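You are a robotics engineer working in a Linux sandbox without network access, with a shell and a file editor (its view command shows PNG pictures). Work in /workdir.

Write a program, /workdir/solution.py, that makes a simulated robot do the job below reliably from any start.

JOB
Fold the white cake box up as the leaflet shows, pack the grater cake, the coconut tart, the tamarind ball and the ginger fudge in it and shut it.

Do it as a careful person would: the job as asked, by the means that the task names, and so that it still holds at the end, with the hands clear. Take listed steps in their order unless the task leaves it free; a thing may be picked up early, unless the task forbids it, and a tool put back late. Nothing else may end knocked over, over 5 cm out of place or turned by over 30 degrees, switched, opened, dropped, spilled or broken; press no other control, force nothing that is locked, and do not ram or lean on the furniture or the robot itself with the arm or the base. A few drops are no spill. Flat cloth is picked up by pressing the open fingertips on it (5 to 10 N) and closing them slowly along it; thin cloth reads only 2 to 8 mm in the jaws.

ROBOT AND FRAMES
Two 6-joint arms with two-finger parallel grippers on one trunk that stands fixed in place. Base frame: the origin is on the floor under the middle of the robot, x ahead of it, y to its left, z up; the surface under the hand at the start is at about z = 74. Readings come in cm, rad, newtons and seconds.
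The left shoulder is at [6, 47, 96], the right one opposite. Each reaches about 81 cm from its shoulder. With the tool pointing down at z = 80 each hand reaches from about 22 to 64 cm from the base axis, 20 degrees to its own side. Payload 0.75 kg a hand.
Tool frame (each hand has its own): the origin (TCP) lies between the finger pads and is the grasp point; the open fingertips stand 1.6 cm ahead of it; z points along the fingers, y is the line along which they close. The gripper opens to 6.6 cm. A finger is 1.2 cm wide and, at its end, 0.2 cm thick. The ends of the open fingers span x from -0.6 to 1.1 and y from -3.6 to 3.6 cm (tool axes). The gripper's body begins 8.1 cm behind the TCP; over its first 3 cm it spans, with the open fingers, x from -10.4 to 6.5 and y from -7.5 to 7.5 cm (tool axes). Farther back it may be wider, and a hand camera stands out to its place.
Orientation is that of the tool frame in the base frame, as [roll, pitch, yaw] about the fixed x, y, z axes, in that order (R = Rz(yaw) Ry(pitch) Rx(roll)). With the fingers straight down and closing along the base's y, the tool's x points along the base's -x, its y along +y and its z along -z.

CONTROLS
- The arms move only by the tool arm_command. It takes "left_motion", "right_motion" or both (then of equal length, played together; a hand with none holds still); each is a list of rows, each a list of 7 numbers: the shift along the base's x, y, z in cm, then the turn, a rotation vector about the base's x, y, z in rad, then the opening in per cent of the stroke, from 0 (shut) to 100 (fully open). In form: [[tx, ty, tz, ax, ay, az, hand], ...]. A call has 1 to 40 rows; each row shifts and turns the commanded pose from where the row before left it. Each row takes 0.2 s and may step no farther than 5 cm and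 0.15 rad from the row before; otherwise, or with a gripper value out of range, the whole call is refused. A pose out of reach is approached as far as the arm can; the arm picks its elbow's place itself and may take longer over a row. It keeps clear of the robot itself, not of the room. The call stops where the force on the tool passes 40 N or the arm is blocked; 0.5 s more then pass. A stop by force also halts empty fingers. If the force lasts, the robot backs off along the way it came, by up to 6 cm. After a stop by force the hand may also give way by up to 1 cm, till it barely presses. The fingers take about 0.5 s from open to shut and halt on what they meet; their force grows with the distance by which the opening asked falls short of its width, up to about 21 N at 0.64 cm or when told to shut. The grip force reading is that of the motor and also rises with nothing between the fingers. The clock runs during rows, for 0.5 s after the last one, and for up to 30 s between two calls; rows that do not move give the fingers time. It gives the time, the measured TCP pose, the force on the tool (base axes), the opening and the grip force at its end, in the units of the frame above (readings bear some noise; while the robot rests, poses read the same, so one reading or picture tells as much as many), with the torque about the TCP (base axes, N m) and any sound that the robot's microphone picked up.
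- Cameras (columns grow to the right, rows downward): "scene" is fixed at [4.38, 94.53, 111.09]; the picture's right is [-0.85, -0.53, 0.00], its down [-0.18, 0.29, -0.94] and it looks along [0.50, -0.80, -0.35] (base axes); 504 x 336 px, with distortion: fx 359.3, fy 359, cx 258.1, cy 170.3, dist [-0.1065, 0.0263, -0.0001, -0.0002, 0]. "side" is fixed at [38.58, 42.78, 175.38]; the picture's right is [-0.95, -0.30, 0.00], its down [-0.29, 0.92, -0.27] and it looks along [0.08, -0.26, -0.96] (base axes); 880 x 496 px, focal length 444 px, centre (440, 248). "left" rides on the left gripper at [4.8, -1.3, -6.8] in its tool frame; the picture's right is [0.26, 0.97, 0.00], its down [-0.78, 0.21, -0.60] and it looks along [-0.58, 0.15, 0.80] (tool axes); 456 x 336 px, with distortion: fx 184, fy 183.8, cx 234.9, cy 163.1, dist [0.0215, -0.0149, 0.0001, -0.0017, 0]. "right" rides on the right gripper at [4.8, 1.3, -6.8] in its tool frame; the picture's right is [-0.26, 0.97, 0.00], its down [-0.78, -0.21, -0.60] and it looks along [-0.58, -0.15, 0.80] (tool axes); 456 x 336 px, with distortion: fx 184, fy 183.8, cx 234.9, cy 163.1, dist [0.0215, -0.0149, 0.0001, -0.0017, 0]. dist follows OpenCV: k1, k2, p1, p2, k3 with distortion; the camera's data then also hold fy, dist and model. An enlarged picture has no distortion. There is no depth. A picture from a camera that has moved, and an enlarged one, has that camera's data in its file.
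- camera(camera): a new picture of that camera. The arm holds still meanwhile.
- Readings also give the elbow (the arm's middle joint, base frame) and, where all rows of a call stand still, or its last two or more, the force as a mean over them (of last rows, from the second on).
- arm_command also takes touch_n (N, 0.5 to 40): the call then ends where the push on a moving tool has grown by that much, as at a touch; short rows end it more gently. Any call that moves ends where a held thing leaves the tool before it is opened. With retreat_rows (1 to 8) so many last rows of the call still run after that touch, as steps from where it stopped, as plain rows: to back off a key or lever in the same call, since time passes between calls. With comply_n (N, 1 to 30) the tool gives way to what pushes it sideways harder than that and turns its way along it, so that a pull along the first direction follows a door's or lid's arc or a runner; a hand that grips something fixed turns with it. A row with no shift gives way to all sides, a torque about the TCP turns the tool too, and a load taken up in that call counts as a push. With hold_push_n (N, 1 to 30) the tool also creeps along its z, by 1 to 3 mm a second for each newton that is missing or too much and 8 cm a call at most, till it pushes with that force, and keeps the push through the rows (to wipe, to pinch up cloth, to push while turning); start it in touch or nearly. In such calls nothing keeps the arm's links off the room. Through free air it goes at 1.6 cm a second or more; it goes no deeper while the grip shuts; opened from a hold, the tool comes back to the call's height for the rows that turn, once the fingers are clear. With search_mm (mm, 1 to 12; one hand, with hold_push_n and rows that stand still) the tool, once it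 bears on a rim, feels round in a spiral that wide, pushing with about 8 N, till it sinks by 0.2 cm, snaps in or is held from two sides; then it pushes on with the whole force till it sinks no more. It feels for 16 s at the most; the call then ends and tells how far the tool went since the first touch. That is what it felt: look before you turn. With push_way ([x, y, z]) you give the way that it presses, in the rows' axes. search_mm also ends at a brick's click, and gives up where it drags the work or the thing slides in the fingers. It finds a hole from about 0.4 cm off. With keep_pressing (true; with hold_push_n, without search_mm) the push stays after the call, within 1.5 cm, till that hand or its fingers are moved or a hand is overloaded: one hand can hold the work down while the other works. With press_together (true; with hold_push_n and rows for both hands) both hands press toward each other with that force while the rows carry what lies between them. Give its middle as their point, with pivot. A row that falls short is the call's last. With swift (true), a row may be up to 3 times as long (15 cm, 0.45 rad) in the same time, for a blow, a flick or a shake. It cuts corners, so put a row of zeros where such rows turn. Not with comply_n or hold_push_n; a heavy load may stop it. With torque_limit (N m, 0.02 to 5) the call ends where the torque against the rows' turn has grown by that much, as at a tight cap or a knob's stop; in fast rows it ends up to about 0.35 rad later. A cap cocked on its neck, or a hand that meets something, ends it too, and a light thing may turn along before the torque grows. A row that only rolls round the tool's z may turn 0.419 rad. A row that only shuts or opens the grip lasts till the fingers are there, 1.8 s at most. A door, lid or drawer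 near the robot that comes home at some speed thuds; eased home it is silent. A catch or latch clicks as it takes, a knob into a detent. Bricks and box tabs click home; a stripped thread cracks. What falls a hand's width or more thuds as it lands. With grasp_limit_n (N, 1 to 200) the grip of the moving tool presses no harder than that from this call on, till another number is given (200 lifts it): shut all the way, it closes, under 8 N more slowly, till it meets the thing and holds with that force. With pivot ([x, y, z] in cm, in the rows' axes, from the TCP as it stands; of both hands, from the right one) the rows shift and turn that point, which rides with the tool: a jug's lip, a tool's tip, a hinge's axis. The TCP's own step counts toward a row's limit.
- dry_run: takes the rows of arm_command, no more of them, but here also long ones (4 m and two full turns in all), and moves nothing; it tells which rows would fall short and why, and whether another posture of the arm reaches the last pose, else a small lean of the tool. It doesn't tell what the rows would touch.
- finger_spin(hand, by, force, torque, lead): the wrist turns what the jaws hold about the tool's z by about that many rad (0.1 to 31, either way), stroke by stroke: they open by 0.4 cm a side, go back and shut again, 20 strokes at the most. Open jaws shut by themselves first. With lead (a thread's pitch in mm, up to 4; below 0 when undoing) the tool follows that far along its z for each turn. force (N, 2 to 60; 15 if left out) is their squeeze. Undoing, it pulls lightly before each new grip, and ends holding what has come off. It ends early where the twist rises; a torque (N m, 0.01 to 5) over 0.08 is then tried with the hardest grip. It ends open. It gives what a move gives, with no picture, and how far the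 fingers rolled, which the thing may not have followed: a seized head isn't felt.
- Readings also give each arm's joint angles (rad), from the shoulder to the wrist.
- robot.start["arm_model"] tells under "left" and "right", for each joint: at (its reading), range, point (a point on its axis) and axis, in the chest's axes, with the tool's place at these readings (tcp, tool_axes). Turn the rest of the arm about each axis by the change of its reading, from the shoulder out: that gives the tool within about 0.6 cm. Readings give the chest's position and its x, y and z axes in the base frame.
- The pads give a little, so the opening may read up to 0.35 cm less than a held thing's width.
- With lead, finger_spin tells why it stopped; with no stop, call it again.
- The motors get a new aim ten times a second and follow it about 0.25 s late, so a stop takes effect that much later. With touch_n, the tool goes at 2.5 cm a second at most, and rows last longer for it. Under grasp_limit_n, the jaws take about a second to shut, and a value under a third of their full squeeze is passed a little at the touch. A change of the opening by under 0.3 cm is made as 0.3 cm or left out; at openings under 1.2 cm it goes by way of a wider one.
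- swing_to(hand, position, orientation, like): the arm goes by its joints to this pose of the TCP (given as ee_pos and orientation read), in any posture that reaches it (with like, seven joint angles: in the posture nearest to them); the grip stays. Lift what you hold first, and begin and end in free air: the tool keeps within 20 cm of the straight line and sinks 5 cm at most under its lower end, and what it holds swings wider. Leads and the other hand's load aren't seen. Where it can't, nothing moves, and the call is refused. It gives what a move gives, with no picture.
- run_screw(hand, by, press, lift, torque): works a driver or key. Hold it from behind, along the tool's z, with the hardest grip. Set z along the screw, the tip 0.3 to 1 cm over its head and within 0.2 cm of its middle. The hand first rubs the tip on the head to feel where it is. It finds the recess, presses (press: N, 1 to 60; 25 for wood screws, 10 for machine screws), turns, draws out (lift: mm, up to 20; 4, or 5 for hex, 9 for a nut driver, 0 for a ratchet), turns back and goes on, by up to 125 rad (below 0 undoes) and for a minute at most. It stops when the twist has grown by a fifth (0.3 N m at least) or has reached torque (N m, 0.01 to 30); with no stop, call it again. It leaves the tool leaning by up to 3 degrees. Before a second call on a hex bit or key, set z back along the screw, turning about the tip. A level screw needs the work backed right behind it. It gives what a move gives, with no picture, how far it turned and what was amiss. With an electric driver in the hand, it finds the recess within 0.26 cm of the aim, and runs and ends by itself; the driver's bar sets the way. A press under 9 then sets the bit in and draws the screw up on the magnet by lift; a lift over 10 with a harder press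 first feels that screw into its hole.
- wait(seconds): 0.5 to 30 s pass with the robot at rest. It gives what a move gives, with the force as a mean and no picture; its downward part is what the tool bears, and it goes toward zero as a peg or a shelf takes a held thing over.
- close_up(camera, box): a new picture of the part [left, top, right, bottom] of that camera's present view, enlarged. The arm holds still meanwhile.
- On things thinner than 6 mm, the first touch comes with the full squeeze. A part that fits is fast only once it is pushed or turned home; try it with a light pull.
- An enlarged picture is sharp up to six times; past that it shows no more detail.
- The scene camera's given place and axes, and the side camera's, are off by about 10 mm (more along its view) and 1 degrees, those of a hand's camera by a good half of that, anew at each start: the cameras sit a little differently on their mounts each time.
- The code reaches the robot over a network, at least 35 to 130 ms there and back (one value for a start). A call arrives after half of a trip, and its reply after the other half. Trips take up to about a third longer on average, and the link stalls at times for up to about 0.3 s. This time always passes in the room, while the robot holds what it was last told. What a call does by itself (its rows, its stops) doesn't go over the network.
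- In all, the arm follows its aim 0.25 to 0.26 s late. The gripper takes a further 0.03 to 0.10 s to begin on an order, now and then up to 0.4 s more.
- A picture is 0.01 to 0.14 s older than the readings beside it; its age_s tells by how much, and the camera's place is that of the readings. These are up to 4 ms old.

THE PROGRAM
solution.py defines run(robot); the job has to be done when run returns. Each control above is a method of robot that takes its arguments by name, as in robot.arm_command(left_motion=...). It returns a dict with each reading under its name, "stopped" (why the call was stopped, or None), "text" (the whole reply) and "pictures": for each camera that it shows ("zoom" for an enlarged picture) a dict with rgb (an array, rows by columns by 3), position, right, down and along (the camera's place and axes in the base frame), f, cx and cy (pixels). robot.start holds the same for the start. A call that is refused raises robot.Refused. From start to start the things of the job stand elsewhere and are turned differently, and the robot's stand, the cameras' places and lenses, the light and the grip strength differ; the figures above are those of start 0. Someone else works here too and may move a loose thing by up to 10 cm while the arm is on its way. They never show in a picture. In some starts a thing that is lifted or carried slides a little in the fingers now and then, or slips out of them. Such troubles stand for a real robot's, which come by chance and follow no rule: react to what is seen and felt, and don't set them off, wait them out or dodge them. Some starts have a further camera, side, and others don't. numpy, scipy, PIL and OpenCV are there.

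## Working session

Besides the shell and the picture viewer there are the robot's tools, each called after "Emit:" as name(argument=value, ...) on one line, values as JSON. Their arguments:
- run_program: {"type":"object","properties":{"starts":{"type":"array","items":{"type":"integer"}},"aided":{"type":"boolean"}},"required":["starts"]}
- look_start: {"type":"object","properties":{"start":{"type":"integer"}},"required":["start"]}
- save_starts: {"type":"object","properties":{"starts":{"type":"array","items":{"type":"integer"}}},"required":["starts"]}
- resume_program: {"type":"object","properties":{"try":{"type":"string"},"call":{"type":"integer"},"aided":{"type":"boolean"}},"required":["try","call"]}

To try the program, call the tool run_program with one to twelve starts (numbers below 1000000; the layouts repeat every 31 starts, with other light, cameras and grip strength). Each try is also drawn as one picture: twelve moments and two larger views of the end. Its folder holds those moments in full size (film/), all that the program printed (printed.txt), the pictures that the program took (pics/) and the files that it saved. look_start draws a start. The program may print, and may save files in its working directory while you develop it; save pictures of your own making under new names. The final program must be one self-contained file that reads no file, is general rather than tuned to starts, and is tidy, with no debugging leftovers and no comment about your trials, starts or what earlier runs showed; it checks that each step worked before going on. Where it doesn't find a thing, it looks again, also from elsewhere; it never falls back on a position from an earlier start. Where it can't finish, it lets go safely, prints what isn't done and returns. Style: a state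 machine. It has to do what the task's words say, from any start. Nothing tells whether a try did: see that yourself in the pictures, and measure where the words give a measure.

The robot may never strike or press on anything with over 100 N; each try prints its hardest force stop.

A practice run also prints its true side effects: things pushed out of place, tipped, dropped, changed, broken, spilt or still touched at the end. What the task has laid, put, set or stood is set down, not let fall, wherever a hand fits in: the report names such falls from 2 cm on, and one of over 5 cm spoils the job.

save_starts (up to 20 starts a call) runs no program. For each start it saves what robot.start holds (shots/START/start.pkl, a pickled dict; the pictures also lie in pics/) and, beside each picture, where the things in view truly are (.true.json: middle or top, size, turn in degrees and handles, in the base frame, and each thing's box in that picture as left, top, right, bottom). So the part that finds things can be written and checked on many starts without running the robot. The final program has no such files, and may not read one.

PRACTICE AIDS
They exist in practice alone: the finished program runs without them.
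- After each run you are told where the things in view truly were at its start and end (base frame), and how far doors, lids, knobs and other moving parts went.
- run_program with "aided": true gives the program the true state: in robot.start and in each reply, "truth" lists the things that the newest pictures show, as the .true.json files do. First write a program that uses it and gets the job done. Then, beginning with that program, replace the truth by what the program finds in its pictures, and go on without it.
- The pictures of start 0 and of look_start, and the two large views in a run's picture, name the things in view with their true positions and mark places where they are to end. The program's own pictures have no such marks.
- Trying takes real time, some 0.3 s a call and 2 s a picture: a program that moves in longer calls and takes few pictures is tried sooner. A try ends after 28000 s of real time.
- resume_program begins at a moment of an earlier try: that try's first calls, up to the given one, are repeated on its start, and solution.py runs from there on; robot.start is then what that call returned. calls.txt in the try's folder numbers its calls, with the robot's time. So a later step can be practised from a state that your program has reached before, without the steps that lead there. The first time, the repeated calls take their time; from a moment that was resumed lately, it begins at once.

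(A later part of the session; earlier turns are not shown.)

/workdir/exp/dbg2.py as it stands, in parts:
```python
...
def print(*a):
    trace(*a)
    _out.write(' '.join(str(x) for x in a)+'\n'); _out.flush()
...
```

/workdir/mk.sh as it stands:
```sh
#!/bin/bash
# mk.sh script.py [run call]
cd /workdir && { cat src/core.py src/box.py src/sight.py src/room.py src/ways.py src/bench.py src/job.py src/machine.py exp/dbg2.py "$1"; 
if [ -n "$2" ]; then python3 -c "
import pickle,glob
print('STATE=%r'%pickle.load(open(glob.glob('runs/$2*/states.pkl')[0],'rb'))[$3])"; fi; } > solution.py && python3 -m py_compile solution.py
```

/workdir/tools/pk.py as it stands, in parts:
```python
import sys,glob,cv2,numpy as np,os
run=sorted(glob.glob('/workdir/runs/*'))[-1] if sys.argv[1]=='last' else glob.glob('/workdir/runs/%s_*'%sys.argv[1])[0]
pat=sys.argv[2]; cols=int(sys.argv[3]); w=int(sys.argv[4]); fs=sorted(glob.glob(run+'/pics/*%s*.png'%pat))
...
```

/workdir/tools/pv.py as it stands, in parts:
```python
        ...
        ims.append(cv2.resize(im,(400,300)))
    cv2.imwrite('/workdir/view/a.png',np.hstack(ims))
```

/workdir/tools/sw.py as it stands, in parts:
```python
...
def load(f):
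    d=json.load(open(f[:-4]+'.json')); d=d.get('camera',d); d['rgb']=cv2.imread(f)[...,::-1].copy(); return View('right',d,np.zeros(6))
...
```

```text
truly, parts that move: white cake box back wall turns from 90 (shut) to 0 (open) degrees: -0 at the start, -2.7 to 90.5 on the way, 87.6 at the end; white cake box left side turns from 90 (shut) to 0 (open) degrees: 0 at the start, 0 to 147.6 on the way, 89.8 at the end; white cake box right side turns from 90 (shut) to 0 (open) degrees: 0 at the start, 0 to 148.2 on the way, 89.7 at the end; white cake box front wall turns from 90 (shut) to 0 (open) degrees: -0 at the start, -4.3 to 90.6 on the way, 89.5 at the end; white cake box left back ear turns from 90 (shut) to 0 (open) degrees: 0 at the start, -27.3 to 156.7 on the way, 89.4 at the end; white cake box right back ear turns from 90 (shut) to 0 (open) degrees: 0 at the start, -27.8 to 159.3 on the way, 89.4 at the end; white cake box wall top turns from 90 (shut) to 0 (open) degrees: -0 at the start, -6 to 97.5 on the way, 82.3 at the end; white cake box left front ear turns from 90 (shut) to 0 (open) degrees: -0 at the start, -26.9 to 158.4 on the way, 89.6 at the end
The box is folded, packed and shut.

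start 1003: the program ran to its end; ended at 1026 s after 675 calls; force stops 0; side effects: none; picture: runs/212_start1003/film.png
truly, at the start (base frame, cm): white cake box middle [51.5, 41.9, 74.1], turned 10.0 degrees; grater cake middle [42.9, -8.3, 75.5], turned -16.0 degrees; white cake box inside top [51.5, 42.0, 74.3], turned 10.0 degrees; coconut tart middle [50.4, -11.1, 75.4], turned -20.0 degrees; tamarind ball middle [45.8, -0.4, 75.7], turned -20.0 degrees; ginger fudge middle [53.3, -3.2, 75.4], turned 60.0 degrees; cooling tray middle [48.1, -5.8, 74.6], turned -20.0 degrees; white cake box left front ear middle [43.0, 28.9, 74.1], turned to -0.0 degrees (shut 90.0, open 0.0); white cake box left side middle [41.1, 40.0, 74.1], turned to 0.0 degrees (shut 90.0, open 0.0); white cake box inner wall middle [54.4, 25.4, 74.1], turned to 0.0 degrees (shut 90.0, open 0.0); white cake box wall top middle [54.0, 28.2, 74.1], turned to -0.0 degrees (shut 90.0, open 0.0); white cake box front wall middle [53.5, 30.9, 74.1], turned to -0.0 degrees (shut 90.0, open 0.0)
truly, at the end (base frame, cm): white cake box middle [36.8, 18.4, 74.1], turned -13.0 degrees; white cake box inside top [36.9, 18.5, 74.3], turned -13.0 degrees; white cake box left back ear middle [33.5, 27.7, 76.6], turned to 89.4 degrees (shut 90.0, open 0.0); white cake box back wall middle [38.8, 26.9, 76.6], turned to 87.6 degrees (shut 90.0, open 0.0); white cake box lid middle [37.0, 19.0, 78.7], turned to 94.7 degrees (shut 90.0, open 0.0); white cake box left lid wing middle [29.8, 20.5, 76.8], turned to 99.7 degrees (shut 90.0, open 0.0); white cake box left side middle [28.9, 20.2, 76.6], turned to 89.7 degrees (shut 90.0, open 0.0); cooling tray middle [47.1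, -6.6, 74.6], turned -20.0 degrees; white cake box right lid wing middle [44.1, 17.1, 76.8], turned to 102.0 degrees (shut 90.0, open 0.0); white cake box right side middle [44.8, 16.5, 76.6], turned to 89.6 degrees (shut 90.0, open 0.0); white cake box wall top middle [34.9, 10.2, 79.1], turned to 82.2 degrees (shut 90.0, open 0.0); white cake box lid flap middle [35.1, 11.0, 76.4], turned to 85.0 degrees (shut 90.0, open 0.0); white cake box inner wall middle [35.0, 10.6, 76.7], turned to 96.9 degrees (shut 90.0, open 0.0); white cake box front wall middle [34.9, 9.9, 76.6], turned to 89.5 degrees (shut 90.0, open 0.0); cracked valve middle [37.0, -53.0, 75.0], turned -90.0 degrees
truly, parts that move: white cake box left front ear turns from 90 (shut) to 0 (open) degrees: -0 at the start, -38 to 155.4 on the way, 89.6 at the end; white cake box left side turns from 90 (shut) to 0 (open) degrees: 0 at the start, 0 to 150.8 on the way, 89.7 at the end; white cake box inner wall turns from 90 (shut) to 0 (open) degrees: 0 at the start, -12.7 to 109.8 on the way, 96.9 at the end; white cake box wall top turns from 90 (shut) to 0 (open) degrees: -0 at the start, -5.9 to 97.3 on the way, 82.2 at the end; white cake box front wall turns from 90 (shut) to 0 (open) degrees: -0 at the start, -7.2 to 90.5 on the way, 89.5 at the end; white cake box left back ear turns from 90 (shut) to 0 (open) degrees: 0 at the start, -38.5 to 156.8 on the way, 89.4 at the end; white cake box left lid wing turns from 90 (shut) to 0 (open) degrees: 0 at the start, 0 to 172 on the way, 99.7 at the end; white cake box back wall turns from 90 (shut) to 0 (open) degrees: -0 at the start, -2.7 to 90.5 on the way, 87.6 at the end
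The box is folded, packed and shut.

start 1004: the program ran to its end; ended at 1022 s after 684 calls; force stops 0; side effects: none; picture: runs/212_start1004/film.png
truly, at the start (base frame, cm): white cake box middle [50.4, 23.8, 74.1], turned -4.0 degrees; grater cake middle [51.1, -2.7, 75.5], turned -165.0 degrees; white cake box inside top [50.4, 24.0, 74.3], turned -4.0 degrees; coconut tart middle [43.3, -4.3, 75.4], turned -169.0 degrees; tamarind ball middle [52.8, -10.9, 75.7], turned -169.0 degrees; ginger fudge middle [45.0, -12.5, 75.4], turned -89.0 degrees; white cake box left side middle [39.8, 24.5, 74.1], turned to 0.0 degrees (shut 90.0, open 0.0); white cake box left front ear middle [39.1, 13.2, 74.1], turned to -0.0 degrees (shut 90.0, open 0.0); white cake box left back ear middle [40.5, 35.5, 74.1], turned to 0.0 degrees (shut 90.0, open 0.0); white cake box front wall middle [49.7, 12.7, 74.1], turned to -0.0 degrees (shut 90.0, open 0.0); cooling tray middle [48.1, -7.6, 74.6], turned -169.0 degrees; white cake box back wall middle [51.1, 34.9, 74.1], turned to -0.0 degrees (shut 90.0, open 0.0); white cake box wall top middle [49.5, 9.9, 74.1], turned to -0.0 degrees (shut 90.0, open 0.0); white cake box inner wall middle [49.3, 7.2, 74.1], turned to 0.0 degrees (shut 90.0, open 0.0); white cake box right side middle [61.0, 23.1, 74.1], turned to 0.0 degrees (shut 90.0, open 0.0); white cake box left lid wing middle [42.2, 46.4, 74.1], turned to 0.0 degrees (shut 90.0, open 0.0)
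truly, at the end (base frame, cm): white cake box middle [37.1, 14.9, 74.1], turned -12.0 degrees; white cake box inside top [37.2, 15.1, 74.3], turned -12.0 degrees; white cake box left back ear middle [33.6, 24.2, 76.6], turned to 89.4 degrees (shut 90.0, open 0.0); white cake box back wall middle [38.9, 23.5, 76.6], turned to 87.6 degrees (shut 90.0, open 0.0); cooling tray middle [47.9, -7.4, 74.6], turned -168.0 degrees; white cake box lid middle [37.3, 15.6, 78.7], turned to 94.7 degrees (shut 90.0, open 0.0); white cake box left lid wing middle [30.1, 16.9, 76.8], turned to 101.9 degrees (shut 90.0, open 0.0); white cake box left side middle [29.1, 16.6, 76.6], turned to 89.6 degrees (shut 90.0, open 0.0); white cake box wall top middle [35.4, 6.8, 79.1], turned to 85.9 degrees (shut 90.0, open 0.0); white cake box front wall middle [35.3, 6.4, 76.6], turned to 89.4 degrees (shut 90.0, open 0.0); white cake box inner wall middle [35.5, 7.1, 76.7], turned to 93.2 degrees (shut 90.0, open 0.0); white cake box lid flap middle [35.6, 7.6, 76.4], turned to 85.0 degrees (shut 90.0, open 0.0); white cake box right lid wing middle [44.4, 13.9, 76.8], turned to 101.9 degrees (shut 90.0, open 0.0); white cake box left front ear middle [30.3, 7.8, 76.6], turned to 89.6 degrees (shut 90.0, open 0.0); white cake box right side middle [45.1, 13.2, 76.6], turned to 89.7 degrees (shut 90.0, open 0.0)
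truly, parts that move: white cake box left side turns from 90 (shut) to 0 (open) degrees: 0 at the start, 0 to 148.4 on the way, 89.6 at the end; white cake box left front ear turns from 90 (shut) to 0 (open) degrees: -0 at the start, -28.4 to 156.9 on the way, 89.6 at the end; white cake box left back ear turns from 90 (shut) to 0 (open) degrees: 0 at the start, -29 to 156.7 on the way, 89.4 at the end; white cake box front wall turns from 90 (shut) to 0 (open) degrees: -0 at the start, -2.8 to 91.4 on the way, 89.4 at the end; white cake box back wall turns from 90 (shut) to 0 (open) degrees: -0 at the start, -2.7 to 90.5 on the way, 87.6 at the end; white cake box wall top turns from 90 (shut) to 0 (open) degrees: -0 at the start, -4.2 to 97.4 on the way, 85.9 at the end; white cake box inner wall turns from 90 (shut) to 0 (open) degrees: 0 at the start, -12.3 to 109.9 on the way, 93.2 at the end; white cake box right side turns from 90 (shut) to 0 (open) degrees: 0 at the start, 0 to 146.4 on the way, 89.7 at the end
survey: the tray was not found
The box is folded, packed and shut.

start 1005: the program ran to its end; ended at 1014 s after 669 calls; force stops 0; side effects: none; picture: runs/212_start1005/film.png
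truly, at the start (base frame, cm): white cake box middle [54.1, 34.4, 74.1], turned 2.0 degrees; grater cake middle [39.7, -1.0, 75.5], turned -48.0 degrees; white cake box inside top [54.1, 34.5, 74.3], turned 2.0 degrees; coconut tart middle [44.6, -7.2, 75.4], turned -52.0 degrees; tamarind ball middle [46.3, 4.2, 75.7], turned -52.0 degrees; ginger fudge middle [51.2, -2.0, 75.4], turned 28.0 degrees; white cake box left front ear middle [43.9, 22.8, 74.1], turned to -0.0 degrees (shut 90.0, open 0.0); white cake box left side middle [43.5, 34.0, 74.1], turned to 0.0 degrees (shut 90.0, open 0.0); white cake box front wall middle [54.5, 23.2, 74.1], turned to -0.0 degrees (shut 90.0, open 0.0); white cake box wall top middle [54.6, 20.4, 74.1], turned to -0.0 degrees (shut 90.0, open 0.0); white cake box inner wall middle [54.6, 17.7, 74.1], turned to 0.0 degrees (shut 90.0, open 0.0); cooling tray middle [45.5, -1.5, 74.6], turned -52.0 degrees; white cake box left back ear middle [43.2, 45.1, 74.1], turned to 0.0 degrees (shut 90.0, open 0.0); white cake box back wall middle [53.8, 45.5, 74.1], turned to -0.0 degrees (shut 90.0, open 0.0); white cake box right front ear middle [65.1, 23.4, 74.1], turned to -0.0 degrees (shut 90.0, open 0.0); white cake box right side middle [64.7, 34.7, 74.1], turned to 0.0 degrees (shut 90.0, open 0.0)
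truly, at the end (base frame, cm): white cake box middle [36.2, 20.3, 74.1], turned -12.0 degrees; white cake box inside top [36.2, 20.5, 74.3], turned -12.0 degrees; white cake box back wall middle [38.0, 28.9, 76.6], turned to 87.6 degrees (shut 90.0, open 0.0); white cake box lid middle [36.3, 21.0, 78.7], turned to 94.7 degrees (shut 90.0, open 0.0); white cake box left lid wing middle [29.1, 22.3, 76.8], turned to 101.8 degrees (shut 90.0, open 0.0); white cake box left side middle [28.2, 22.0, 76.6], turned to 89.6 degrees (shut 90.0, open 0.0); cooling tray middle [44.3, -2.0, 74.6], turned -52.0 degrees; white cake box right lid wing middle [43.4, 19.2, 76.8], turned to 101.7 degrees (shut 90.0, open 0.0); white cake box right side middle [44.2, 18.6, 76.6], turned to 89.6 degrees (shut 90.0, open 0.0); white cake box wall top middle [34.4, 12.1, 79.1], turned to 81.4 degrees (shut 90.0, open 0.0); white cake box left front ear middle [29.3, 13.2, 76.6], turned to 89.6 degrees (shut 90.0, open 0.0); white cake box lid flap middle [34.6, 13.0, 76.4], turned to 85.0 degrees (shut 90.0, open 0.0); white cake box inner wall middle [34.5, 12.5, 76.7], turned to 97.7 degrees (shut 90.0, open 0.0); white cake box front wall middle [34.4, 11.8, 76.6], turned to 89.5 degrees (shut 90.0, open 0.0)
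truly, parts that move: white cake box left front ear turns from 90 (shut) to 0 (open) degrees: -0 at the start, -69.6 to 156.2 on the way, 89.6 at the end; white cake box left side turns from 90 (shut) to 0 (open) degrees: 0 at the start, 0 to 160 on the way, 89.6 at the end; white cake box front wall turns from 90 (shut) to 0 (open) degrees: -0 at the start, -3.1 to 90.8 on the way, 89.5 at the end; white cake box wall top turns from 90 (shut) to 0 (open) degrees: -0 at the start, -6.5 to 96.7 on the way, 81.4 at the end; white cake box inner wall turns from 90 (shut) to 0 (open) degrees: 0 at the start, -11.7 to 110.2 on the way, 97.7 at the end; white cake box left back ear turns from 90 (shut) to 0 (open) degrees: 0 at the start, -69.9 to 156.4 on the way, 89.4 at the end; white cake box back wall turns from 90 (shut) to 0 (open) degrees: -0 at the start, -2.7 to 90.5 on the way, 87.6 at the end; white cake box right front ear turns from 90 (shut) to 0 (open) degrees: -0 at the start, -28.9 to 161 on the way, 89.6 at the end
The box is folded, packed and shut.

start 1006: the program ran to its end; ended at 970 s after 645 calls; force stops 0; side effects: none; picture: runs/212_start1006/film.png
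truly, at the start (base frame, cm): white cake box middle [55.5, 33.6, 74.1], turned 9.0 degrees; grater cake middle [49.6, -5.7, 75.5], turned -141.0 degrees; white cake box inside top [55.5, 33.7, 74.3], turned 9.0 degrees; coconut tart middle [43.1, -10.4, 75.4], turned -145.0 degrees; tamarind ball middle [54.4, -12.6, 75.7], turned -145.0 degrees; ginger fudge middle [47.9, -17.2, 75.4], turned -65.0 degrees; white cake box left side middle [45.0, 31.9, 74.1], turned to 0.0 degrees (shut 90.0, open 0.0); white cake box left front ear middle [46.8, 20.8, 74.1], turned to -0.0 degrees (shut 90.0, open 0.0); white cake box front wall middle [57.3, 22.6, 74.1], turned to -0.0 degrees (shut 90.0, open 0.0); white cake box wall top middle [57.7, 19.8, 74.1], turned to -0.0 degrees (shut 90.0, open 0.0); cooling tray middle [48.8, -11.5, 74.6], turned -145.0 degrees; white cake box left back ear middle [43.3, 42.8, 74.1], turned to 0.0 degrees (shut 90.0, open 0.0); white cake box inner wall middle [58.2, 17.1, 74.1], turned to 0.0 degrees (shut 90.0, open 0.0); white cake box back wall middle [53.8, 44.5, 74.1], turned to -0.0 degrees (shut 90.0, open 0.0); white cake box right side middle [66.0, 35.2, 74.1], turned to 0.0 degrees (shut 90.0, open 0.0); white cake box right front ear middle [67.8, 24.1, 74.1], turned to -0.0 degrees (shut 90.0, open 0.0)
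truly, at the end (base frame, cm): white cake box middle [36.0, 12.5, 74.1], turned -13.0 degrees; grater cake middle [39.3, 13.2, 75.4], turned -104.0 degrees; white cake box inside top [36.0, 12.6, 74.3], turned -13.0 degrees; coconut tart middle [32.3, 10.1, 75.3], turned -116.0 degrees; tamarind ball middle [38.3, 8.4, 75.6], turned -118.0 degrees; white cake box left back ear middle [32.6, 21.8, 76.6], turned to 89.4 degrees (shut 90.0, open 0.0); cooling tray middle [48.8, -11.5, 74.6], turned -145.0 degrees; white cake box back wall middle [38.0, 21.0, 76.6], turned to 87.6 degrees (shut 90.0, open 0.0); white cake box wall top middle [34.1, 4.3, 79.1], turned to 88.7 degrees (shut 90.0, open 0.0); white cake box right back ear middle [43.1, 19.3, 76.6], turned to 89.4 degrees (shut 90.0, open 0.0); white cake box right front ear middle [39.2, 3.1, 76.6], turned to 89.6 degrees (shut 90.0, open 0.0); white cake box front wall middle [34.0, 4.0, 76.6], turned to 89.4 degrees (shut 90.0, open 0.0); white cake box lid middle [36.1, 13.1, 78.7], turned to 94.7 degrees (shut 90.0, open 0.0); white cake box inner wall middle [34.1, 4.7, 76.6], turned to 90.4 degrees (shut 90.0, open 0.0); white cake box left lid wing middle [28.9, 14.6, 76.8], turned to 102.0 degrees (shut 90.0, open 0.0); white cake box lid flap middle [34.2, 5.1, 76.4], turned to 85.0 degrees (shut 90.0, open 0.0)
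truly, parts that move: white cake box left side turns from 90 (shut) to 0 (open) degrees: 0 at the start, 0 to 144.6 on the way, 89.6 at the end; white cake box left front ear turns from 90 (shut) to 0 (open) degrees: -0 at the start, -18.6 to 158.2 on the way, 89.6 at the end; white cake box front wall turns from 90 (shut) to 0 (open) degrees: -0 at the start, -4.8 to 93.1 on the way, 89.4 at the end; white cake box wall top turns from 90 (shut) to 0 (open) degrees: -0 at the start, -6.4 to 97.9 on the way, 88.7 at the end; white cake box left back ear turns from 90 (shut) to 0 (open) degrees: 0 at the start, -19 to 155.7 on the way, 89.4 at the end; white cake box inner wall turns from 90 (shut) to 0 (open) degrees: 0 at the start, -11 to 108.2 on the way, 90.4 at the end; white cake box back wall turns from 90 (shut) to 0 (open) degrees: -0 at the start, -2.7 to 90.5 on the way, 87.6 at the end; white cake box right side turns from 90 (shut) to 0 (open) degrees: 0 at the start, 0 to 145.9 on the way, 89.7 at the end
The box is folded, packed and shut.

start 1007: the program ran to its end; ended at 1064 s after 667 calls; force stops 0; side effects: none; picture: runs/212_start1007/film.png
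truly, at the start (base frame, cm): white cake box middle [45.3, 21.4, 74.1], turned -8.0 degrees; grater cake middle [56.7, -7.9, 75.5], turned -102.0 degrees; white cake box inside top [45.3, 21.6, 74.3], turned -8.0 degrees; coconut tart middle [54.5, -15.6, 75.4], turned -106.0 degrees; tamarind ball middle [64.8, -10.2, 75.7], turned -106.0 degrees; ginger fudge middle [62.6, -17.9, 75.4], turned -26.0 degrees; white cake box left front ear middle [33.3, 11.7, 74.1], turned to -0.0 degrees (shut 90.0, open 0.0); white cake box left side middle [34.8, 22.9, 74.1], turned to 0.0 degrees (shut 90.0, open 0.0); white cake box front wall middle [43.8, 10.4, 74.1], turned to -0.0 degrees (shut 90.0, open 0.0); white cake box wall top middle [43.4, 7.6, 74.1], turned to -0.0 degrees (shut 90.0, open 0.0); white cake box inner wall middle [43.0, 4.9, 74.1], turned to 0.0 degrees (shut 90.0, open 0.0); white cake box left back ear middle [36.3, 33.8, 74.1], turned to 0.0 degrees (shut 90.0, open 0.0); white cake box back wall middle [46.8, 32.5, 74.1], turned to -0.0 degrees (shut 90.0, open 0.0); white cake box right front ear middle [54.3, 8.8, 74.1], turned to -0.0 degrees (shut 90.0, open 0.0); white cake box right side middle [55.8, 20.0, 74.1], turned to 0.0 degrees (shut 90.0, open 0.0); white cake box left lid wing middle [38.8, 44.6, 74.1], turned to 0.0 degrees (shut 90.0, open 0.0)
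truly, at the end (base frame, cm): white cake box middle [36.5, 12.1, 74.1], turned -13.0 degrees; white cake box inside top [36.5, 12.2, 74.3], turned -13.0 degrees; white cake box left back ear middle [33.1, 21.4, 76.6], turned to 89.4 degrees (shut 90.0, open 0.0); white cake box back wall middle [38.4, 20.6, 76.6], turned to 87.6 degrees (shut 90.0, open 0.0); white cake box wall top middle [34.7, 3.9, 79.1], turned to 88.9 degrees (shut 90.0, open 0.0); white cake box front wall middle [34.6, 3.6, 76.6], turned to 89.4 degrees (shut 90.0, open 0.0); white cake box inner wall middle [34.7, 4.3, 76.6], turned to 90.3 degrees (shut 90.0, open 0.0); white cake box lid middle [36.7, 12.8, 78.7], turned to 94.7 degrees (shut 90.0, open 0.0); white cake box lid flap middle [34.8, 4.7, 76.4], turned to 85.0 degrees (shut 90.0, open 0.0); white cake box left lid wing middle [29.5, 14.1, 76.8], turned to 102.0 degrees (shut 90.0, open 0.0); white cake box left side middle [28.5, 13.9, 76.6], turned to 89.6 degrees (shut 90.0, open 0.0); cooling tray middle [59.2, -13.8, 74.6], turned -107.0 degrees; white cake box right lid wing middle [43.7, 10.9, 76.8], turned to 102.1 degrees (shut 90.0, open 0.0); white cake box right side middle [44.5, 10.3, 76.6], turned to 89.8 degrees (shut 90.0, open 0.0)
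truly, parts that move: white cake box left front ear turns from 90 (shut) to 0 (open) degrees: -0 at the start, -27.8 to 156.7 on the way, 89.6 at the end; white cake box left side turns from 90 (shut) to 0 (open) degrees: 0 at the start, 0 to 147.8 on the way, 89.6 at the end; white cake box front wall turns from 90 (shut) to 0 (open) degrees: -0 at the start, -5.5 to 90.7 on the way, 89.4 at the end; white cake box wall top turns from 90 (shut) to 0 (open) degrees: -0 at the start, -4.9 to 97.4 on the way, 88.9 at the end; white cake box inner wall turns from 90 (shut) to 0 (open) degrees: 0 at the start, -13.7 to 109.1 on the way, 90.3 at the end; white cake box left back ear turns from 90 (shut) to 0 (open) degrees: 0 at the start, -27.8 to 157 on the way, 89.4 at the end; white cake box back wall turns from 90 (shut) to 0 (open) degrees: -0 at the start, -2.7 to 90.5 on the way, 87.6 at the end; white cake box right front ear turns from 90 (shut) to 0 (open) degrees: -0 at the start, -31.3 to 156.9 on the way, 89.6 at the end
pack ginger fudge: the ginger fudge has been moved
The box is folded, packed and shut.

start 1008: the program ran to its end; ended at 1001 s after 661 calls; force stops 0; side effects: none; picture: runs/212_start1008/film.png
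truly, at the start (base frame, cm): white cake box middle [51.6, 31.9, 74.1], turned -10.0 degrees; grater cake middle [50.5, -1.9, 75.5], turned 152.0 degrees; white cake box inside top [51.7, 32.0, 74.3], turned -10.0 degrees; coconut tart middle [43.7, 2.4, 75.4], turned 148.0 degrees; tamarind ball middle [46.0, -9.0, 75.7], turned 148.0 degrees; ginger fudge middle [39.2, -4.7, 75.4], turned -132.0 degrees; cooling tray middle [44.9, -3.3, 74.6], turned 148.0 degrees; white cake box left front ear middle [39.2, 22.7, 74.1], turned to -0.0 degrees (shut 90.0, open 0.0); white cake box left side middle [41.2, 33.8, 74.1], turned to 0.0 degrees (shut 90.0, open 0.0); white cake box front wall middle [49.7, 20.9, 74.1], turned to -0.0 degrees (shut 90.0, open 0.0); white cake box wall top middle [49.2, 18.2, 74.1], turned to -0.0 degrees (shut 90.0, open 0.0); white cake box inner wall middle [48.7, 15.5, 74.1], turned to 0.0 degrees (shut 90.0, open 0.0); white cake box left back ear middle [43.2, 44.7, 74.1], turned to 0.0 degrees (shut 90.0, open 0.0); white cake box right front ear middle [60.1, 18.9, 74.1], turned to -0.0 degrees (shut 90.0, open 0.0); white cake box back wall middle [53.6, 42.8, 74.1], turned to -0.0 degrees (shut 90.0, open 0.0); white cake box right side middle [62.1, 30.0, 74.1], turned to 0.0 degrees (shut 90.0, open 0.0)
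truly, at the end (base frame, cm): white cake box middle [36.7, 21.5, 74.1], turned -12.0 degrees; white cake box inside top [36.8, 21.7, 74.3], turned -12.0 degrees; white cake box back wall middle [38.6, 30.1, 76.6], turned to 87.6 degrees (shut 90.0, open 0.0); white cake box lid middle [36.9, 22.2, 78.7], turned to 94.7 degrees (shut 90.0, open 0.0); white cake box left lid wing middle [29.7, 23.5, 76.8], turned to 102.2 degrees (shut 90.0, open 0.0); white cake box left side middle [28.7, 23.2, 76.6], turned to 89.6 degrees (shut 90.0, open 0.0); cooling tray middle [45.0, -2.8, 74.6], turned 147.0 degrees; white cake box right lid wing middle [44.0, 20.4, 76.8], turned to 102.4 degrees (shut 90.0, open 0.0); white cake box right side middle [44.7, 19.8, 76.6], turned to 90.1 degrees (shut 90.0, open 0.0); white cake box wall top middle [35.0, 13.3, 79.1], turned to 89.3 degrees (shut 90.0, open 0.0); white cake box lid flap middle [35.2, 14.2, 76.4], turned to 85.0 degrees (shut 90.0, open 0.0); white cake box inner wall middle [35.1, 13.7, 76.6], turned to 89.9 degrees (shut 90.0, open 0.0); white cake box front wall middle [34.9, 13.0, 76.6], turned to 89.4 degrees (shut 90.0, open 0.0)
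truly, parts that move: white cake box left front ear turns from 90 (shut) to 0 (open) degrees: -0 at the start, -24.3 to 159 on the way, 89.6 at the end; white cake box left side turns from 90 (shut) to 0 (open) degrees: 0 at the start, 0 to 146.6 on the way, 89.6 at the end; white cake box front wall turns from 90 (shut) to 0 (open) degrees: -0 at the start, -3.8 to 91.4 on the way, 89.4 at the end; white cake box wall top turns from 90 (shut) to 0 (open) degrees: -0 at the start, -6.2 to 98.1 on the way, 89.3 at the end; white cake box inner wall turns from 90 (shut) to 0 (open) degrees: 0 at the start, -13.2 to 108.3 on the way, 89.9 at the end; white cake box left back ear turns from 90 (shut) to 0 (open) degrees: 0 at the start, -24.6 to 158 on the way, 89.5 at the end; white cake box right front ear turns from 90 (shut) to 0 (open) degrees: -0 at the start, -31.9 to 156.2 on the way, 89.6 at the end; white cake box back wall turns from 90 (shut) to 0 (open) degrees: -0 at the start, -2.7 to 90.5 on the way, 87.6 at the end
The box is folded, packed and shut.

start 1009: the program ran to its end; ended at 1001 s after 682 calls; force stops 0; side effects: none; picture: runs/212_start1009/film.png
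truly, at the start (base frame, cm): white cake box middle [39.9, 36.6, 74.1], turned -8.0 degrees; grater cake middle [58.3, 1.3, 75.5], turned 156.0 degrees; white cake box inside top [39.9, 36.8, 74.3], turned -8.0 degrees; coconut tart middle [51.2, 5.1, 75.4], turned 152.0 degrees; tamarind ball middle [54.3, -6.1, 75.7], turned 152.0 degrees; ginger fudge middle [47.3, -2.3, 75.4], turned -128.0 degrees; white cake box right side middle [50.4, 35.2, 74.1], turned to 0.0 degrees (shut 90.0, open 0.0); cooling tray middle [52.8, -0.5, 74.6], turned 152.0 degrees; white cake box back wall middle [41.4, 47.7, 74.1], turned to -0.0 degrees (shut 90.0, open 0.0); white cake box right back ear middle [51.9, 46.2, 74.1], turned to 0.0 degrees (shut 90.0, open 0.0); white cake box front wall middle [38.4, 25.6, 74.1], turned to -0.0 degrees (shut 90.0, open 0.0); white cake box left side middle [29.4, 38.1, 74.1], turned to 0.0 degrees (shut 90.0, open 0.0); white cake box right front ear middle [48.9, 24.1, 74.1], turned to -0.0 degrees (shut 90.0, open 0.0); white cake box wall top middle [38.0, 22.9, 74.1], turned to -0.0 degrees (shut 90.0, open 0.0); leaflet middle [69.5, 40.8, 87.3], turned -98.0 degrees; white cake box left back ear middle [30.9, 49.0, 74.1], turned to 0.0 degrees (shut 90.0, open 0.0)
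truly, at the end (base frame, cm): white cake box inside top [35.7, 13.1, 74.3], turned -11.0 degrees; white cake box back wall middle [37.4, 21.5, 76.6], turned to 87.6 degrees (shut 90.0, open 0.0); white cake box wall top middle [34.1, 4.8, 79.1], turned to 86.6 degrees (shut 90.0, open 0.0); white cake box front wall middle [34.0, 4.4, 76.6], turned to 89.4 degrees (shut 90.0, open 0.0); white cake box inner wall middle [34.1, 5.1, 76.7], turned to 92.5 degrees (shut 90.0, open 0.0); white cake box lid middle [35.8, 13.6, 78.7], turned to 94.7 degrees (shut 90.0, open 0.0); white cake box lid flap middle [34.2, 5.6, 76.4], turned to 85.0 degrees (shut 90.0, open 0.0); white cake box left lid wing middle [28.6, 14.8, 76.8], turned to 102.1 degrees (shut 90.0, open 0.0); white cake box left side middle [27.7, 14.6, 76.6], turned to 90.1 degrees (shut 90.0, open 0.0); cooling tray middle [53.4, 0.0, 74.6], turned 151.0 degrees; white cake box right lid wing middle [42.9, 12.0, 76.8], turned to 102.1 degrees (shut 90.0, open 0.0); white cake box right side middle [43.7, 11.4, 76.6], turned to 89.7 degrees (shut 90.0, open 0.0); leaflet middle [69.5, 40.8, 87.3], turned -98.0 degrees
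truly, parts that move: white cake box right side turns from 90 (shut) to 0 (open) degrees: 0 at the start, 0 to 147.9 on the way, 89.7 at the end; white cake box back wall turns from 90 (shut) to 0 (open) degrees: -0 at the start, -2.7 to 90.5 on the way, 87.6 at the end; white cake box right back ear turns from 90 (shut) to 0 (open) degrees: 0 at the start, -27.8 to 158.9 on the way, 89.4 at the end; white cake box front wall turns from 90 (shut) to 0 (open) degrees: -0 at the start, -2.9 to 91.4 on the way, 89.4 at the end; white cake box left side turns from 90 (shut) to 0 (open) degrees: 0 at the start, 0 to 156.4 on the way, 90.1 at the end; white cake box right front ear turns from 90 (shut) to 0 (open) degrees: -0 at the start, -27.8 to 158.7 on the way, 89.6 at the end; white cake box wall top turns from 90 (shut) to 0 (open) degrees: -0 at the start, -7.3 to 97.3 on the way, 86.6 at the end; white cake box left back ear turns from 90 (shut) to 0 (open) degrees: 0 at the start, -58.4 to 157.1 on the way, 89.4 at the end
survey: the tray was not found
The box is folded, packed and shut.

start 1010: the program ran to its end; ended at 1110 s after 755 calls; force stops 2, the hardest at 40 N; side effects: none; picture: runs/212_start1010/film.png
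truly, at the start (base frame, cm): white cake box middle [52.9, 35.3, 74.1], turned -8.0 degrees; grater cake middle [52.9, 2.2, 75.5], turned -160.0 degrees; white cake box inside top [53.0, 35.5, 74.3], turned -8.0 degrees; coconut tart middle [45.2, 0.1, 75.4], turned -164.0 degrees; tamarind ball middle [55.2, -5.8, 75.7], turned -164.0 degrees; ginger fudge middle [47.5, -8.0, 75.4], turned -84.0 degrees; white cake box left side middle [42.4, 36.8, 74.1], turned to 0.0 degrees (shut 90.0, open 0.0); cooling tray middle [50.2, -2.9, 74.6], turned -164.0 degrees; white cake box left front ear middle [40.8, 25.7, 74.1], turned to -0.0 degrees (shut 90.0, open 0.0); white cake box left back ear middle [44.0, 47.8, 74.1], turned to 0.0 degrees (shut 90.0, open 0.0); white cake box front wall middle [51.4, 24.3, 74.1], turned to -0.0 degrees (shut 90.0, open 0.0); white cake box wall top middle [51.0, 21.6, 74.1], turned to -0.0 degrees (shut 90.0, open 0.0); white cake box back wall middle [54.5, 46.4, 74.1], turned to -0.0 degrees (shut 90.0, open 0.0); white cake box inner wall middle [50.6, 18.8, 74.1], turned to 0.0 degrees (shut 90.0, open 0.0); white cake box right side middle [63.4, 33.8, 74.1], turned to 0.0 degrees (shut 90.0, open 0.0); white cake box right front ear middle [61.8, 22.7, 74.1], turned to -0.0 degrees (shut 90.0, open 0.0)
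truly, at the end (base frame, cm): white cake box middle [41.9, 19.2, 74.1], turned -12.0 degrees; white cake box inside top [41.9, 19.3, 74.3], turned -12.0 degrees; white cake box left back ear middle [38.2, 28.4, 76.6], turned to 89.4 degrees (shut 90.0, open 0.0); white cake box back wall middle [43.6, 27.8, 76.6], turned to 87.6 degrees (shut 90.0, open 0.0); white cake box left lid wing middle [34.8, 21.1, 76.8], turned to 102.1 degrees (shut 90.0, open 0.0); white cake box lid middle [42.0, 19.9, 78.7], turned to 94.7 degrees (shut 90.0, open 0.0); white cake box left side middle [33.9, 20.8, 76.6], turned to 89.9 degrees (shut 90.0, open 0.0); cooling tray middle [49.8, -3.1, 74.6], turned -165.0 degrees; white cake box right lid wing middle [49.1, 18.2, 76.8], turned to 101.6 degrees (shut 90.0, open 0.0); white cake box wall top middle [40.2, 11.0, 79.1], turned to 88.8 degrees (shut 90.0, open 0.0); white cake box right side middle [49.9, 17.5, 76.6], turned to 89.6 degrees (shut 90.0, open 0.0); white cake box lid flap middle [40.4, 11.8, 76.4], turned to 85.0 degrees (shut 90.0, open 0.0); white cake box inner wall middle [40.3, 11.4, 76.6], turned to 90.4 degrees (shut 90.0, open 0.0); white cake box front wall middle [40.1, 10.7, 76.6], turned to 89.4 degrees (shut 90.0, open 0.0); cracked valve middle [42.0, -53.0, 75.0], turned -90.0 degrees
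truly, parts that move: white cake box left side turns from 90 (shut) to 0 (open) degrees: 0 at the start, 0 to 157.7 on the way, 89.9 at the end; white cake box left front ear turns from 90 (shut) to 0 (open) degrees: -0 at the start, -61.7 to 157.1 on the way, 89.6 at the end; white cake box left back ear turns from 90 (shut) to 0 (open) degrees: 0 at the start, -62.1 to 157.5 on the way, 89.4 at the end; white cake box front wall turns from 90 (shut) to 0 (open) degrees: -0 at the start, -3 to 90.7 on the way, 89.4 at the end; white cake box wall top turns from 90 (shut) to 0 (open) degrees: -0 at the start, -5.6 to 97.5 on the way, 88.8 at the end; white cake box back wall turns from 90 (shut) to 0 (open) degrees: -0 at the start, -2.7 to 90.5 on the way, 87.6 at the end; white cake box inner wall turns from 90 (shut) to 0 (open) degrees: 0 at the start, -12.4 to 107.1 on the way, 90.4 at the end; white cake box right side turns from 90 (shut) to 0 (open) degrees: 0 at the start, 0 to 146.9 on the way, 89.6 at the end
turn_front_ear right front ear: the left hand did not get to its pose
turn_front_ear right front ear: stopped in row 9 (left hand): the force on the tool passed its limit at 40 N (the readings are from after the stop); the commanded pose is now the measured one
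The box is folded, packed and shut.

start 1011: the program ran to its end; ended at 992 s after 670 calls; force stops 0; side effects: none; picture: runs/212_start1011/film.png
truly, at the start (base frame, cm): white cake box middle [54.5, 26.5, 74.1], turned -25.0 degrees; grater cake middle [52.3, -13.0, 75.5], turned 70.0 degrees; white cake box inside top [54.5, 26.7, 74.3], turned -25.0 degrees; coconut tart middle [55.6, -5.7, 75.4], turned 66.0 degrees; tamarind ball middle [44.7, -9.6, 75.7], turned 66.0 degrees; ginger fudge middle [47.9, -2.3, 75.4], turned 146.0 degrees; cooling tray middle [50.1, -7.6, 74.6], turned 66.0 degrees; white cake box left front ear middle [40.1, 20.8, 74.1], turned to -0.0 degrees (shut 90.0, open 0.0); white cake box inner wall middle [47.5, 11.4, 74.1], turned to 0.0 degrees (shut 90.0, open 0.0); white cake box left side middle [44.8, 31.0, 74.1], turned to 0.0 degrees (shut 90.0, open 0.0); white cake box wall top middle [48.6, 13.9, 74.1], turned to -0.0 degrees (shut 90.0, open 0.0); white cake box front wall middle [49.8, 16.4, 74.1], turned to -0.0 degrees (shut 90.0, open 0.0); white cake box left back ear middle [49.5, 41.0, 74.1], turned to 0.0 degrees (shut 90.0, open 0.0); white cake box right front ear middle [59.4, 11.9, 74.1], turned to -0.0 degrees (shut 90.0, open 0.0); white cake box back wall middle [59.1, 36.6, 74.1], turned to -0.0 degrees (shut 90.0, open 0.0); white cake box right side middle [64.1, 22.1, 74.1], turned to 0.0 degrees (shut 90.0, open 0.0)
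truly, at the end (base frame, cm): white cake box middle [37.2, 13.8, 74.1], turned -13.0 degrees; white cake box inside top [37.3, 14.0, 74.3], turned -13.0 degrees; white cake box left back ear middle [33.8, 23.1, 76.6], turned to 89.4 degrees (shut 90.0, open 0.0); white cake box back wall middle [39.2, 22.3, 76.6], turned to 87.6 degrees (shut 90.0, open 0.0); cooling tray middle [49.8, -7.3, 74.6], turned 67.0 degrees; white cake box wall top middle [35.4, 5.6, 79.1], turned to 83.9 degrees (shut 90.0, open 0.0); white cake box lid middle [37.4, 14.5, 78.7], turned to 94.7 degrees (shut 90.0, open 0.0); white cake box left lid wing middle [30.2, 15.8, 76.8], turned to 102.1 degrees (shut 90.0, open 0.0); white cake box left side middle [29.3, 15.6, 76.6], turned to 89.6 degrees (shut 90.0, open 0.0); white cake box front wall middle [35.3, 5.3, 76.6], turned to 89.4 degrees (shut 90.0, open 0.0); white cake box inner wall middle [35.5, 6.0, 76.7], turned to 95.2 degrees (shut 90.0, open 0.0); white cake box lid flap middle [35.6, 6.5, 76.4], turned to 85.0 degrees (shut 90.0, open 0.0); white cake box left front ear middle [30.3, 6.8, 76.6], turned to 89.6 degrees (shut 90.0, open 0.0); white cake box right lid wing middle [44.5, 12.6, 76.8], turned to 102.1 degrees (shut 90.0, open 0.0); white cake box right side middle [45.2, 12.0, 76.6], turned to 89.7 degrees (shut 90.0, open 0.0)
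truly, parts that move: white cake box left front ear turns from 90 (shut) to 0 (open) degrees: -0 at the start, -34.5 to 156.3 on the way, 89.6 at the end; white cake box inner wall turns from 90 (shut) to 0 (open) degrees: 0 at the start, -12.9 to 110.1 on the way, 95.2 at the end; white cake box left side turns from 90 (shut) to 0 (open) degrees: 0 at the start, 0 to 149.9 on the way, 89.6 at the end; white cake box wall top turns from 90 (shut) to 0 (open) degrees: -0 at the start, -5.2 to 97.4 on the way, 83.9 at the end; white cake box front wall turns from 90 (shut) to 0 (open) degrees: -0 at the start, -4.7 to 90.8 on the way, 89.4 at the end; white cake box left back ear turns from 90 (shut) to 0 (open) degrees: 0 at the start, -35.1 to 156.7 on the way, 89.4 at the end; white cake box right front ear turns from 90 (shut) to 0 (open) degrees: -0 at the start, -28.3 to 158.5 on the way, 89.6 at the end; white cake box back wall turns from 90 (shut) to 0 (open) degrees: -0 at the start, -2.7 to 90.5 on the way, 87.6 at the end
The box is folded, packed and shut.
```

```bash
cd /workdir; ls runs/212_start1000/pics | tail -32 | tr '\n' ' '; echo; ls runs/212_start1000/ runs/212_start1000/film; tail -3 runs/212_start1000/printed.txt; cat runs/212_start1000/pics/$(ls runs/212_start1000/pics | grep right.json | tail -1) | head -c 600
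```

```text
677_zoom.json 677_zoom.png 678_left.json 678_left.png 679_right.json 679_right.png 686_zoom.json 686_zoom.png 687_zoom.json 687_zoom.png 688_left.json 688_left.png 689_right.json 689_right.png 692_zoom.json 692_zoom.png 693_zoom.json 693_zoom.png 694_left.json 694_left.png 697_right.json 697_right.png 698_scene.json 698_scene.png 699_side.json 699_side.png 708_right.json 708_right.png 709_scene.json 709_scene.png 710_side.json 710_side.png 
runs/212_start1000/:
calls.txt
film
film.png
pics
printed.txt
solution.py

runs/212_start1000/film:
00_0s.png
01_41s.png
02_72s.png
03_117s.png
04_164s.png
05_229s.png
06_375s.png
07_525s.png
08_686s.png
09_807s.png
10_943s.png
11_981s.png
The box is folded, packed and shut.
{"position": [31.68, -0.17, 104.88], "right": [0.2605, 0.9655, -0.0011], "down": [0.7145, -0.192, 0.6727], "along": [0.6493, -0.176, -0.7398], "f": 184.0, "cx": 234.9, "cy": 163.1, "fy": 183.8, "dist": [0.0215, -0.0149, 0.0001, -0.0017, 0], "model": "radial", "age_s": 0.103}
```

```bash
cd /workdir; cat > tools/ver.py <<'E'
import sys,glob,json,numpy as np,cv2
tiles=[]
for r in sorted(glob.glob('/workdir/runs/%s_*'%sys.argv[1])):
    best=None
    for f in sorted(glob.glob(r+'/pics/*_right.json'),key=lambda f:int(f.split('/')[-1].split('_')[0]))[-30:]:
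        c=json.load(open(f)); p,a=np.array(c['position']),np.array(c['along']); hit=p+a*(74-p[2])/a[2]
        im=cv2.imread(f[:-4]+'png')
        if p[2]>96 and a[2]<-.6 and 25<hit[0]<55 and 0<hit[1]<20:
            q=np.float32(im[60:230,130:340])+4; w=np.percentile(q.reshape(-1,3),95,axis=0); q/=w
            warm=((np.log(q[...,2]/q[...,1])>.12)&(q[...,2]>.2)).sum()
            if warm>500: best=im[30:250,110:360]
    end=cv2.imread(sorted(glob.glob(r+'/film/*.png'))[-1]); h,w=end.shape[:2]
    end=cv2.resize(end,(int(w*220/h),220),interpolation=cv2.INTER_AREA)[:,:]
    end=end[:,(end.shape[1]-250)//2:][:,:250]
    t=np.hstack([best if best is not None else np.zeros((220,250,3),np.uint8),end]).copy()
    cv2.putText(t,r.split('start')[1],(4,18),0,.6,(0,0,255),2); tiles.append(t)
while len(tiles)%3: tiles.append(tiles[0]*0)
cv2.imwrite('/workdir/view/a.png',np.vstack([np.hstack(tiles[i:i+3]) for i in range(0,len(tiles),3)]))
E
python3 tools/ver.py 212
```

```text
(no output)
```

View /workdir/view/a.png

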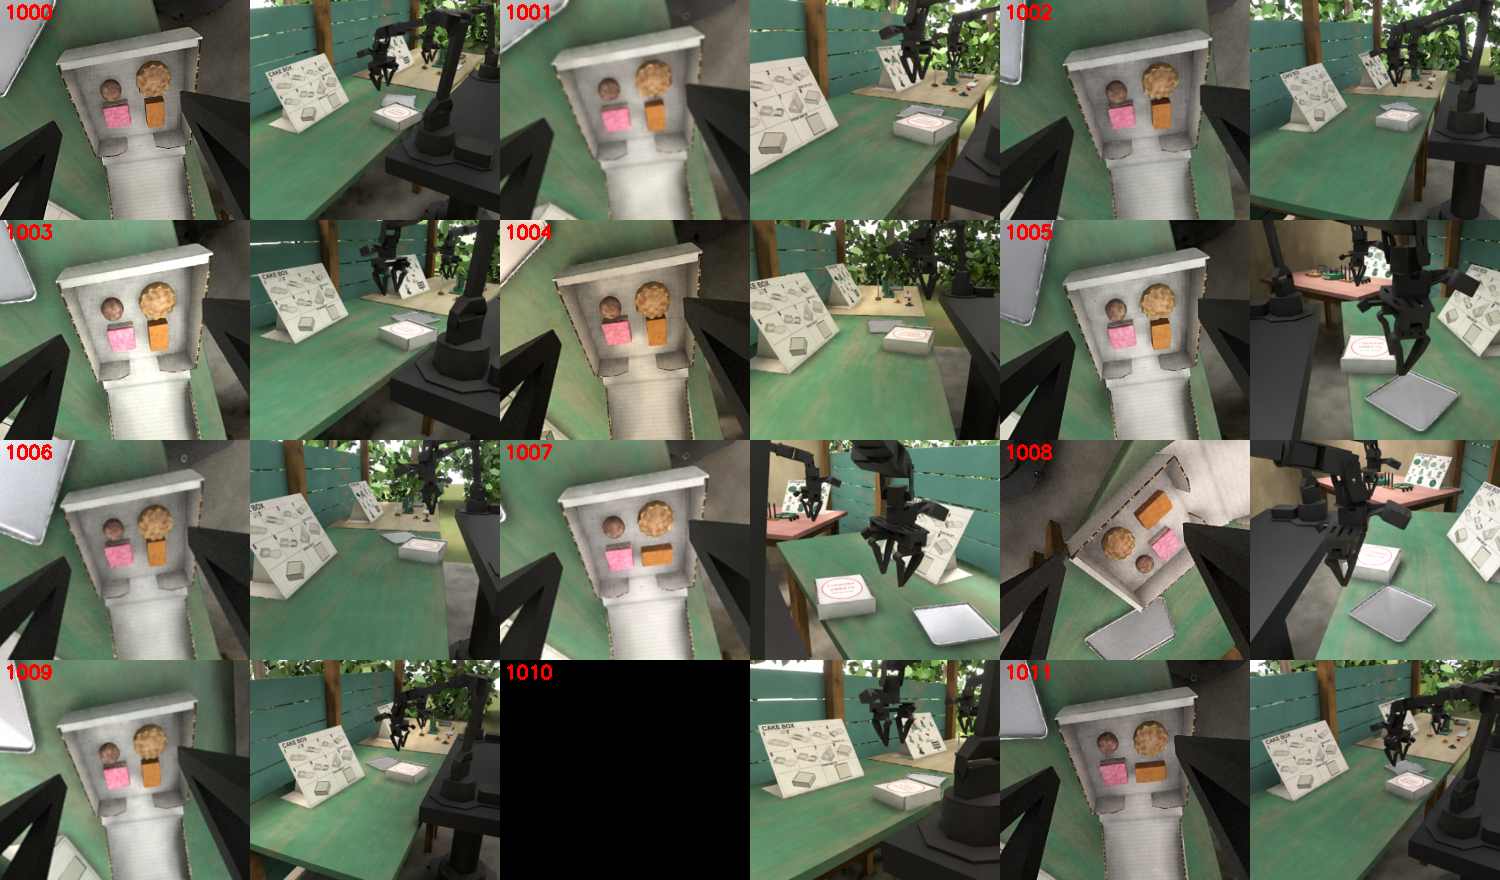

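```bash
cd /workdir; python3 - <<'E'
import glob,cv2,numpy as np
key=lambda f:int(f.split('/')[-1].split('_')[0])
def pics(r,k): return sorted(glob.glob('runs/212_start%d/pics/*_%s.png'%(r,k)),key=key)
row=[cv2.resize(cv2.imread(f),(304,224)) for f in pics(1010,'right')[-12:-7]]
print([key(f) for f in pics(1010,'right')[-12:-7]])
rows=[np.hstack(row)]
for r in (1004,1009):
    R=pics(r,'right'); S=pics(r,'scene'); D=pics(r,'side')
    print(r,[key(f) for f in R[:5]],[key(f) for f in S[:4]],[key(f) for f in D[:4]])
    k=key(S[0]) if key(S[0])>0 else key(S[1])
    fs=[f for f in R if key(f)==k-1]+[f for f in S if key(f)==k]+[f for f in D if key(f)==k+1]
    k2=[key(f) for f in S if key(f)>k][0]
    fs+=[f for f in R if key(f)==k2-1]+[f for f in S if key(f)==k2]
    ims=[cv2.resize(cv2.imread(f),(304,224)) for f in fs]
    rows.append(np.hstack(ims+[ims[0]*0]*(5-len(ims))))
cv2.imwrite('view/a.png',np.vstack(rows))
E
./mk.sh exp/all.py; cat exp/all.py
```

```text
[714, 718, 726, 736, 742]
1004 [0, 24, 35, 40, 54] [0, 25, 36, 41] [0, 26, 37, 42]
1009 [0, 23, 34, 39, 52] [0, 24, 35, 40] [0, 25, 36, 41]
def script(j):
    j.run()
```

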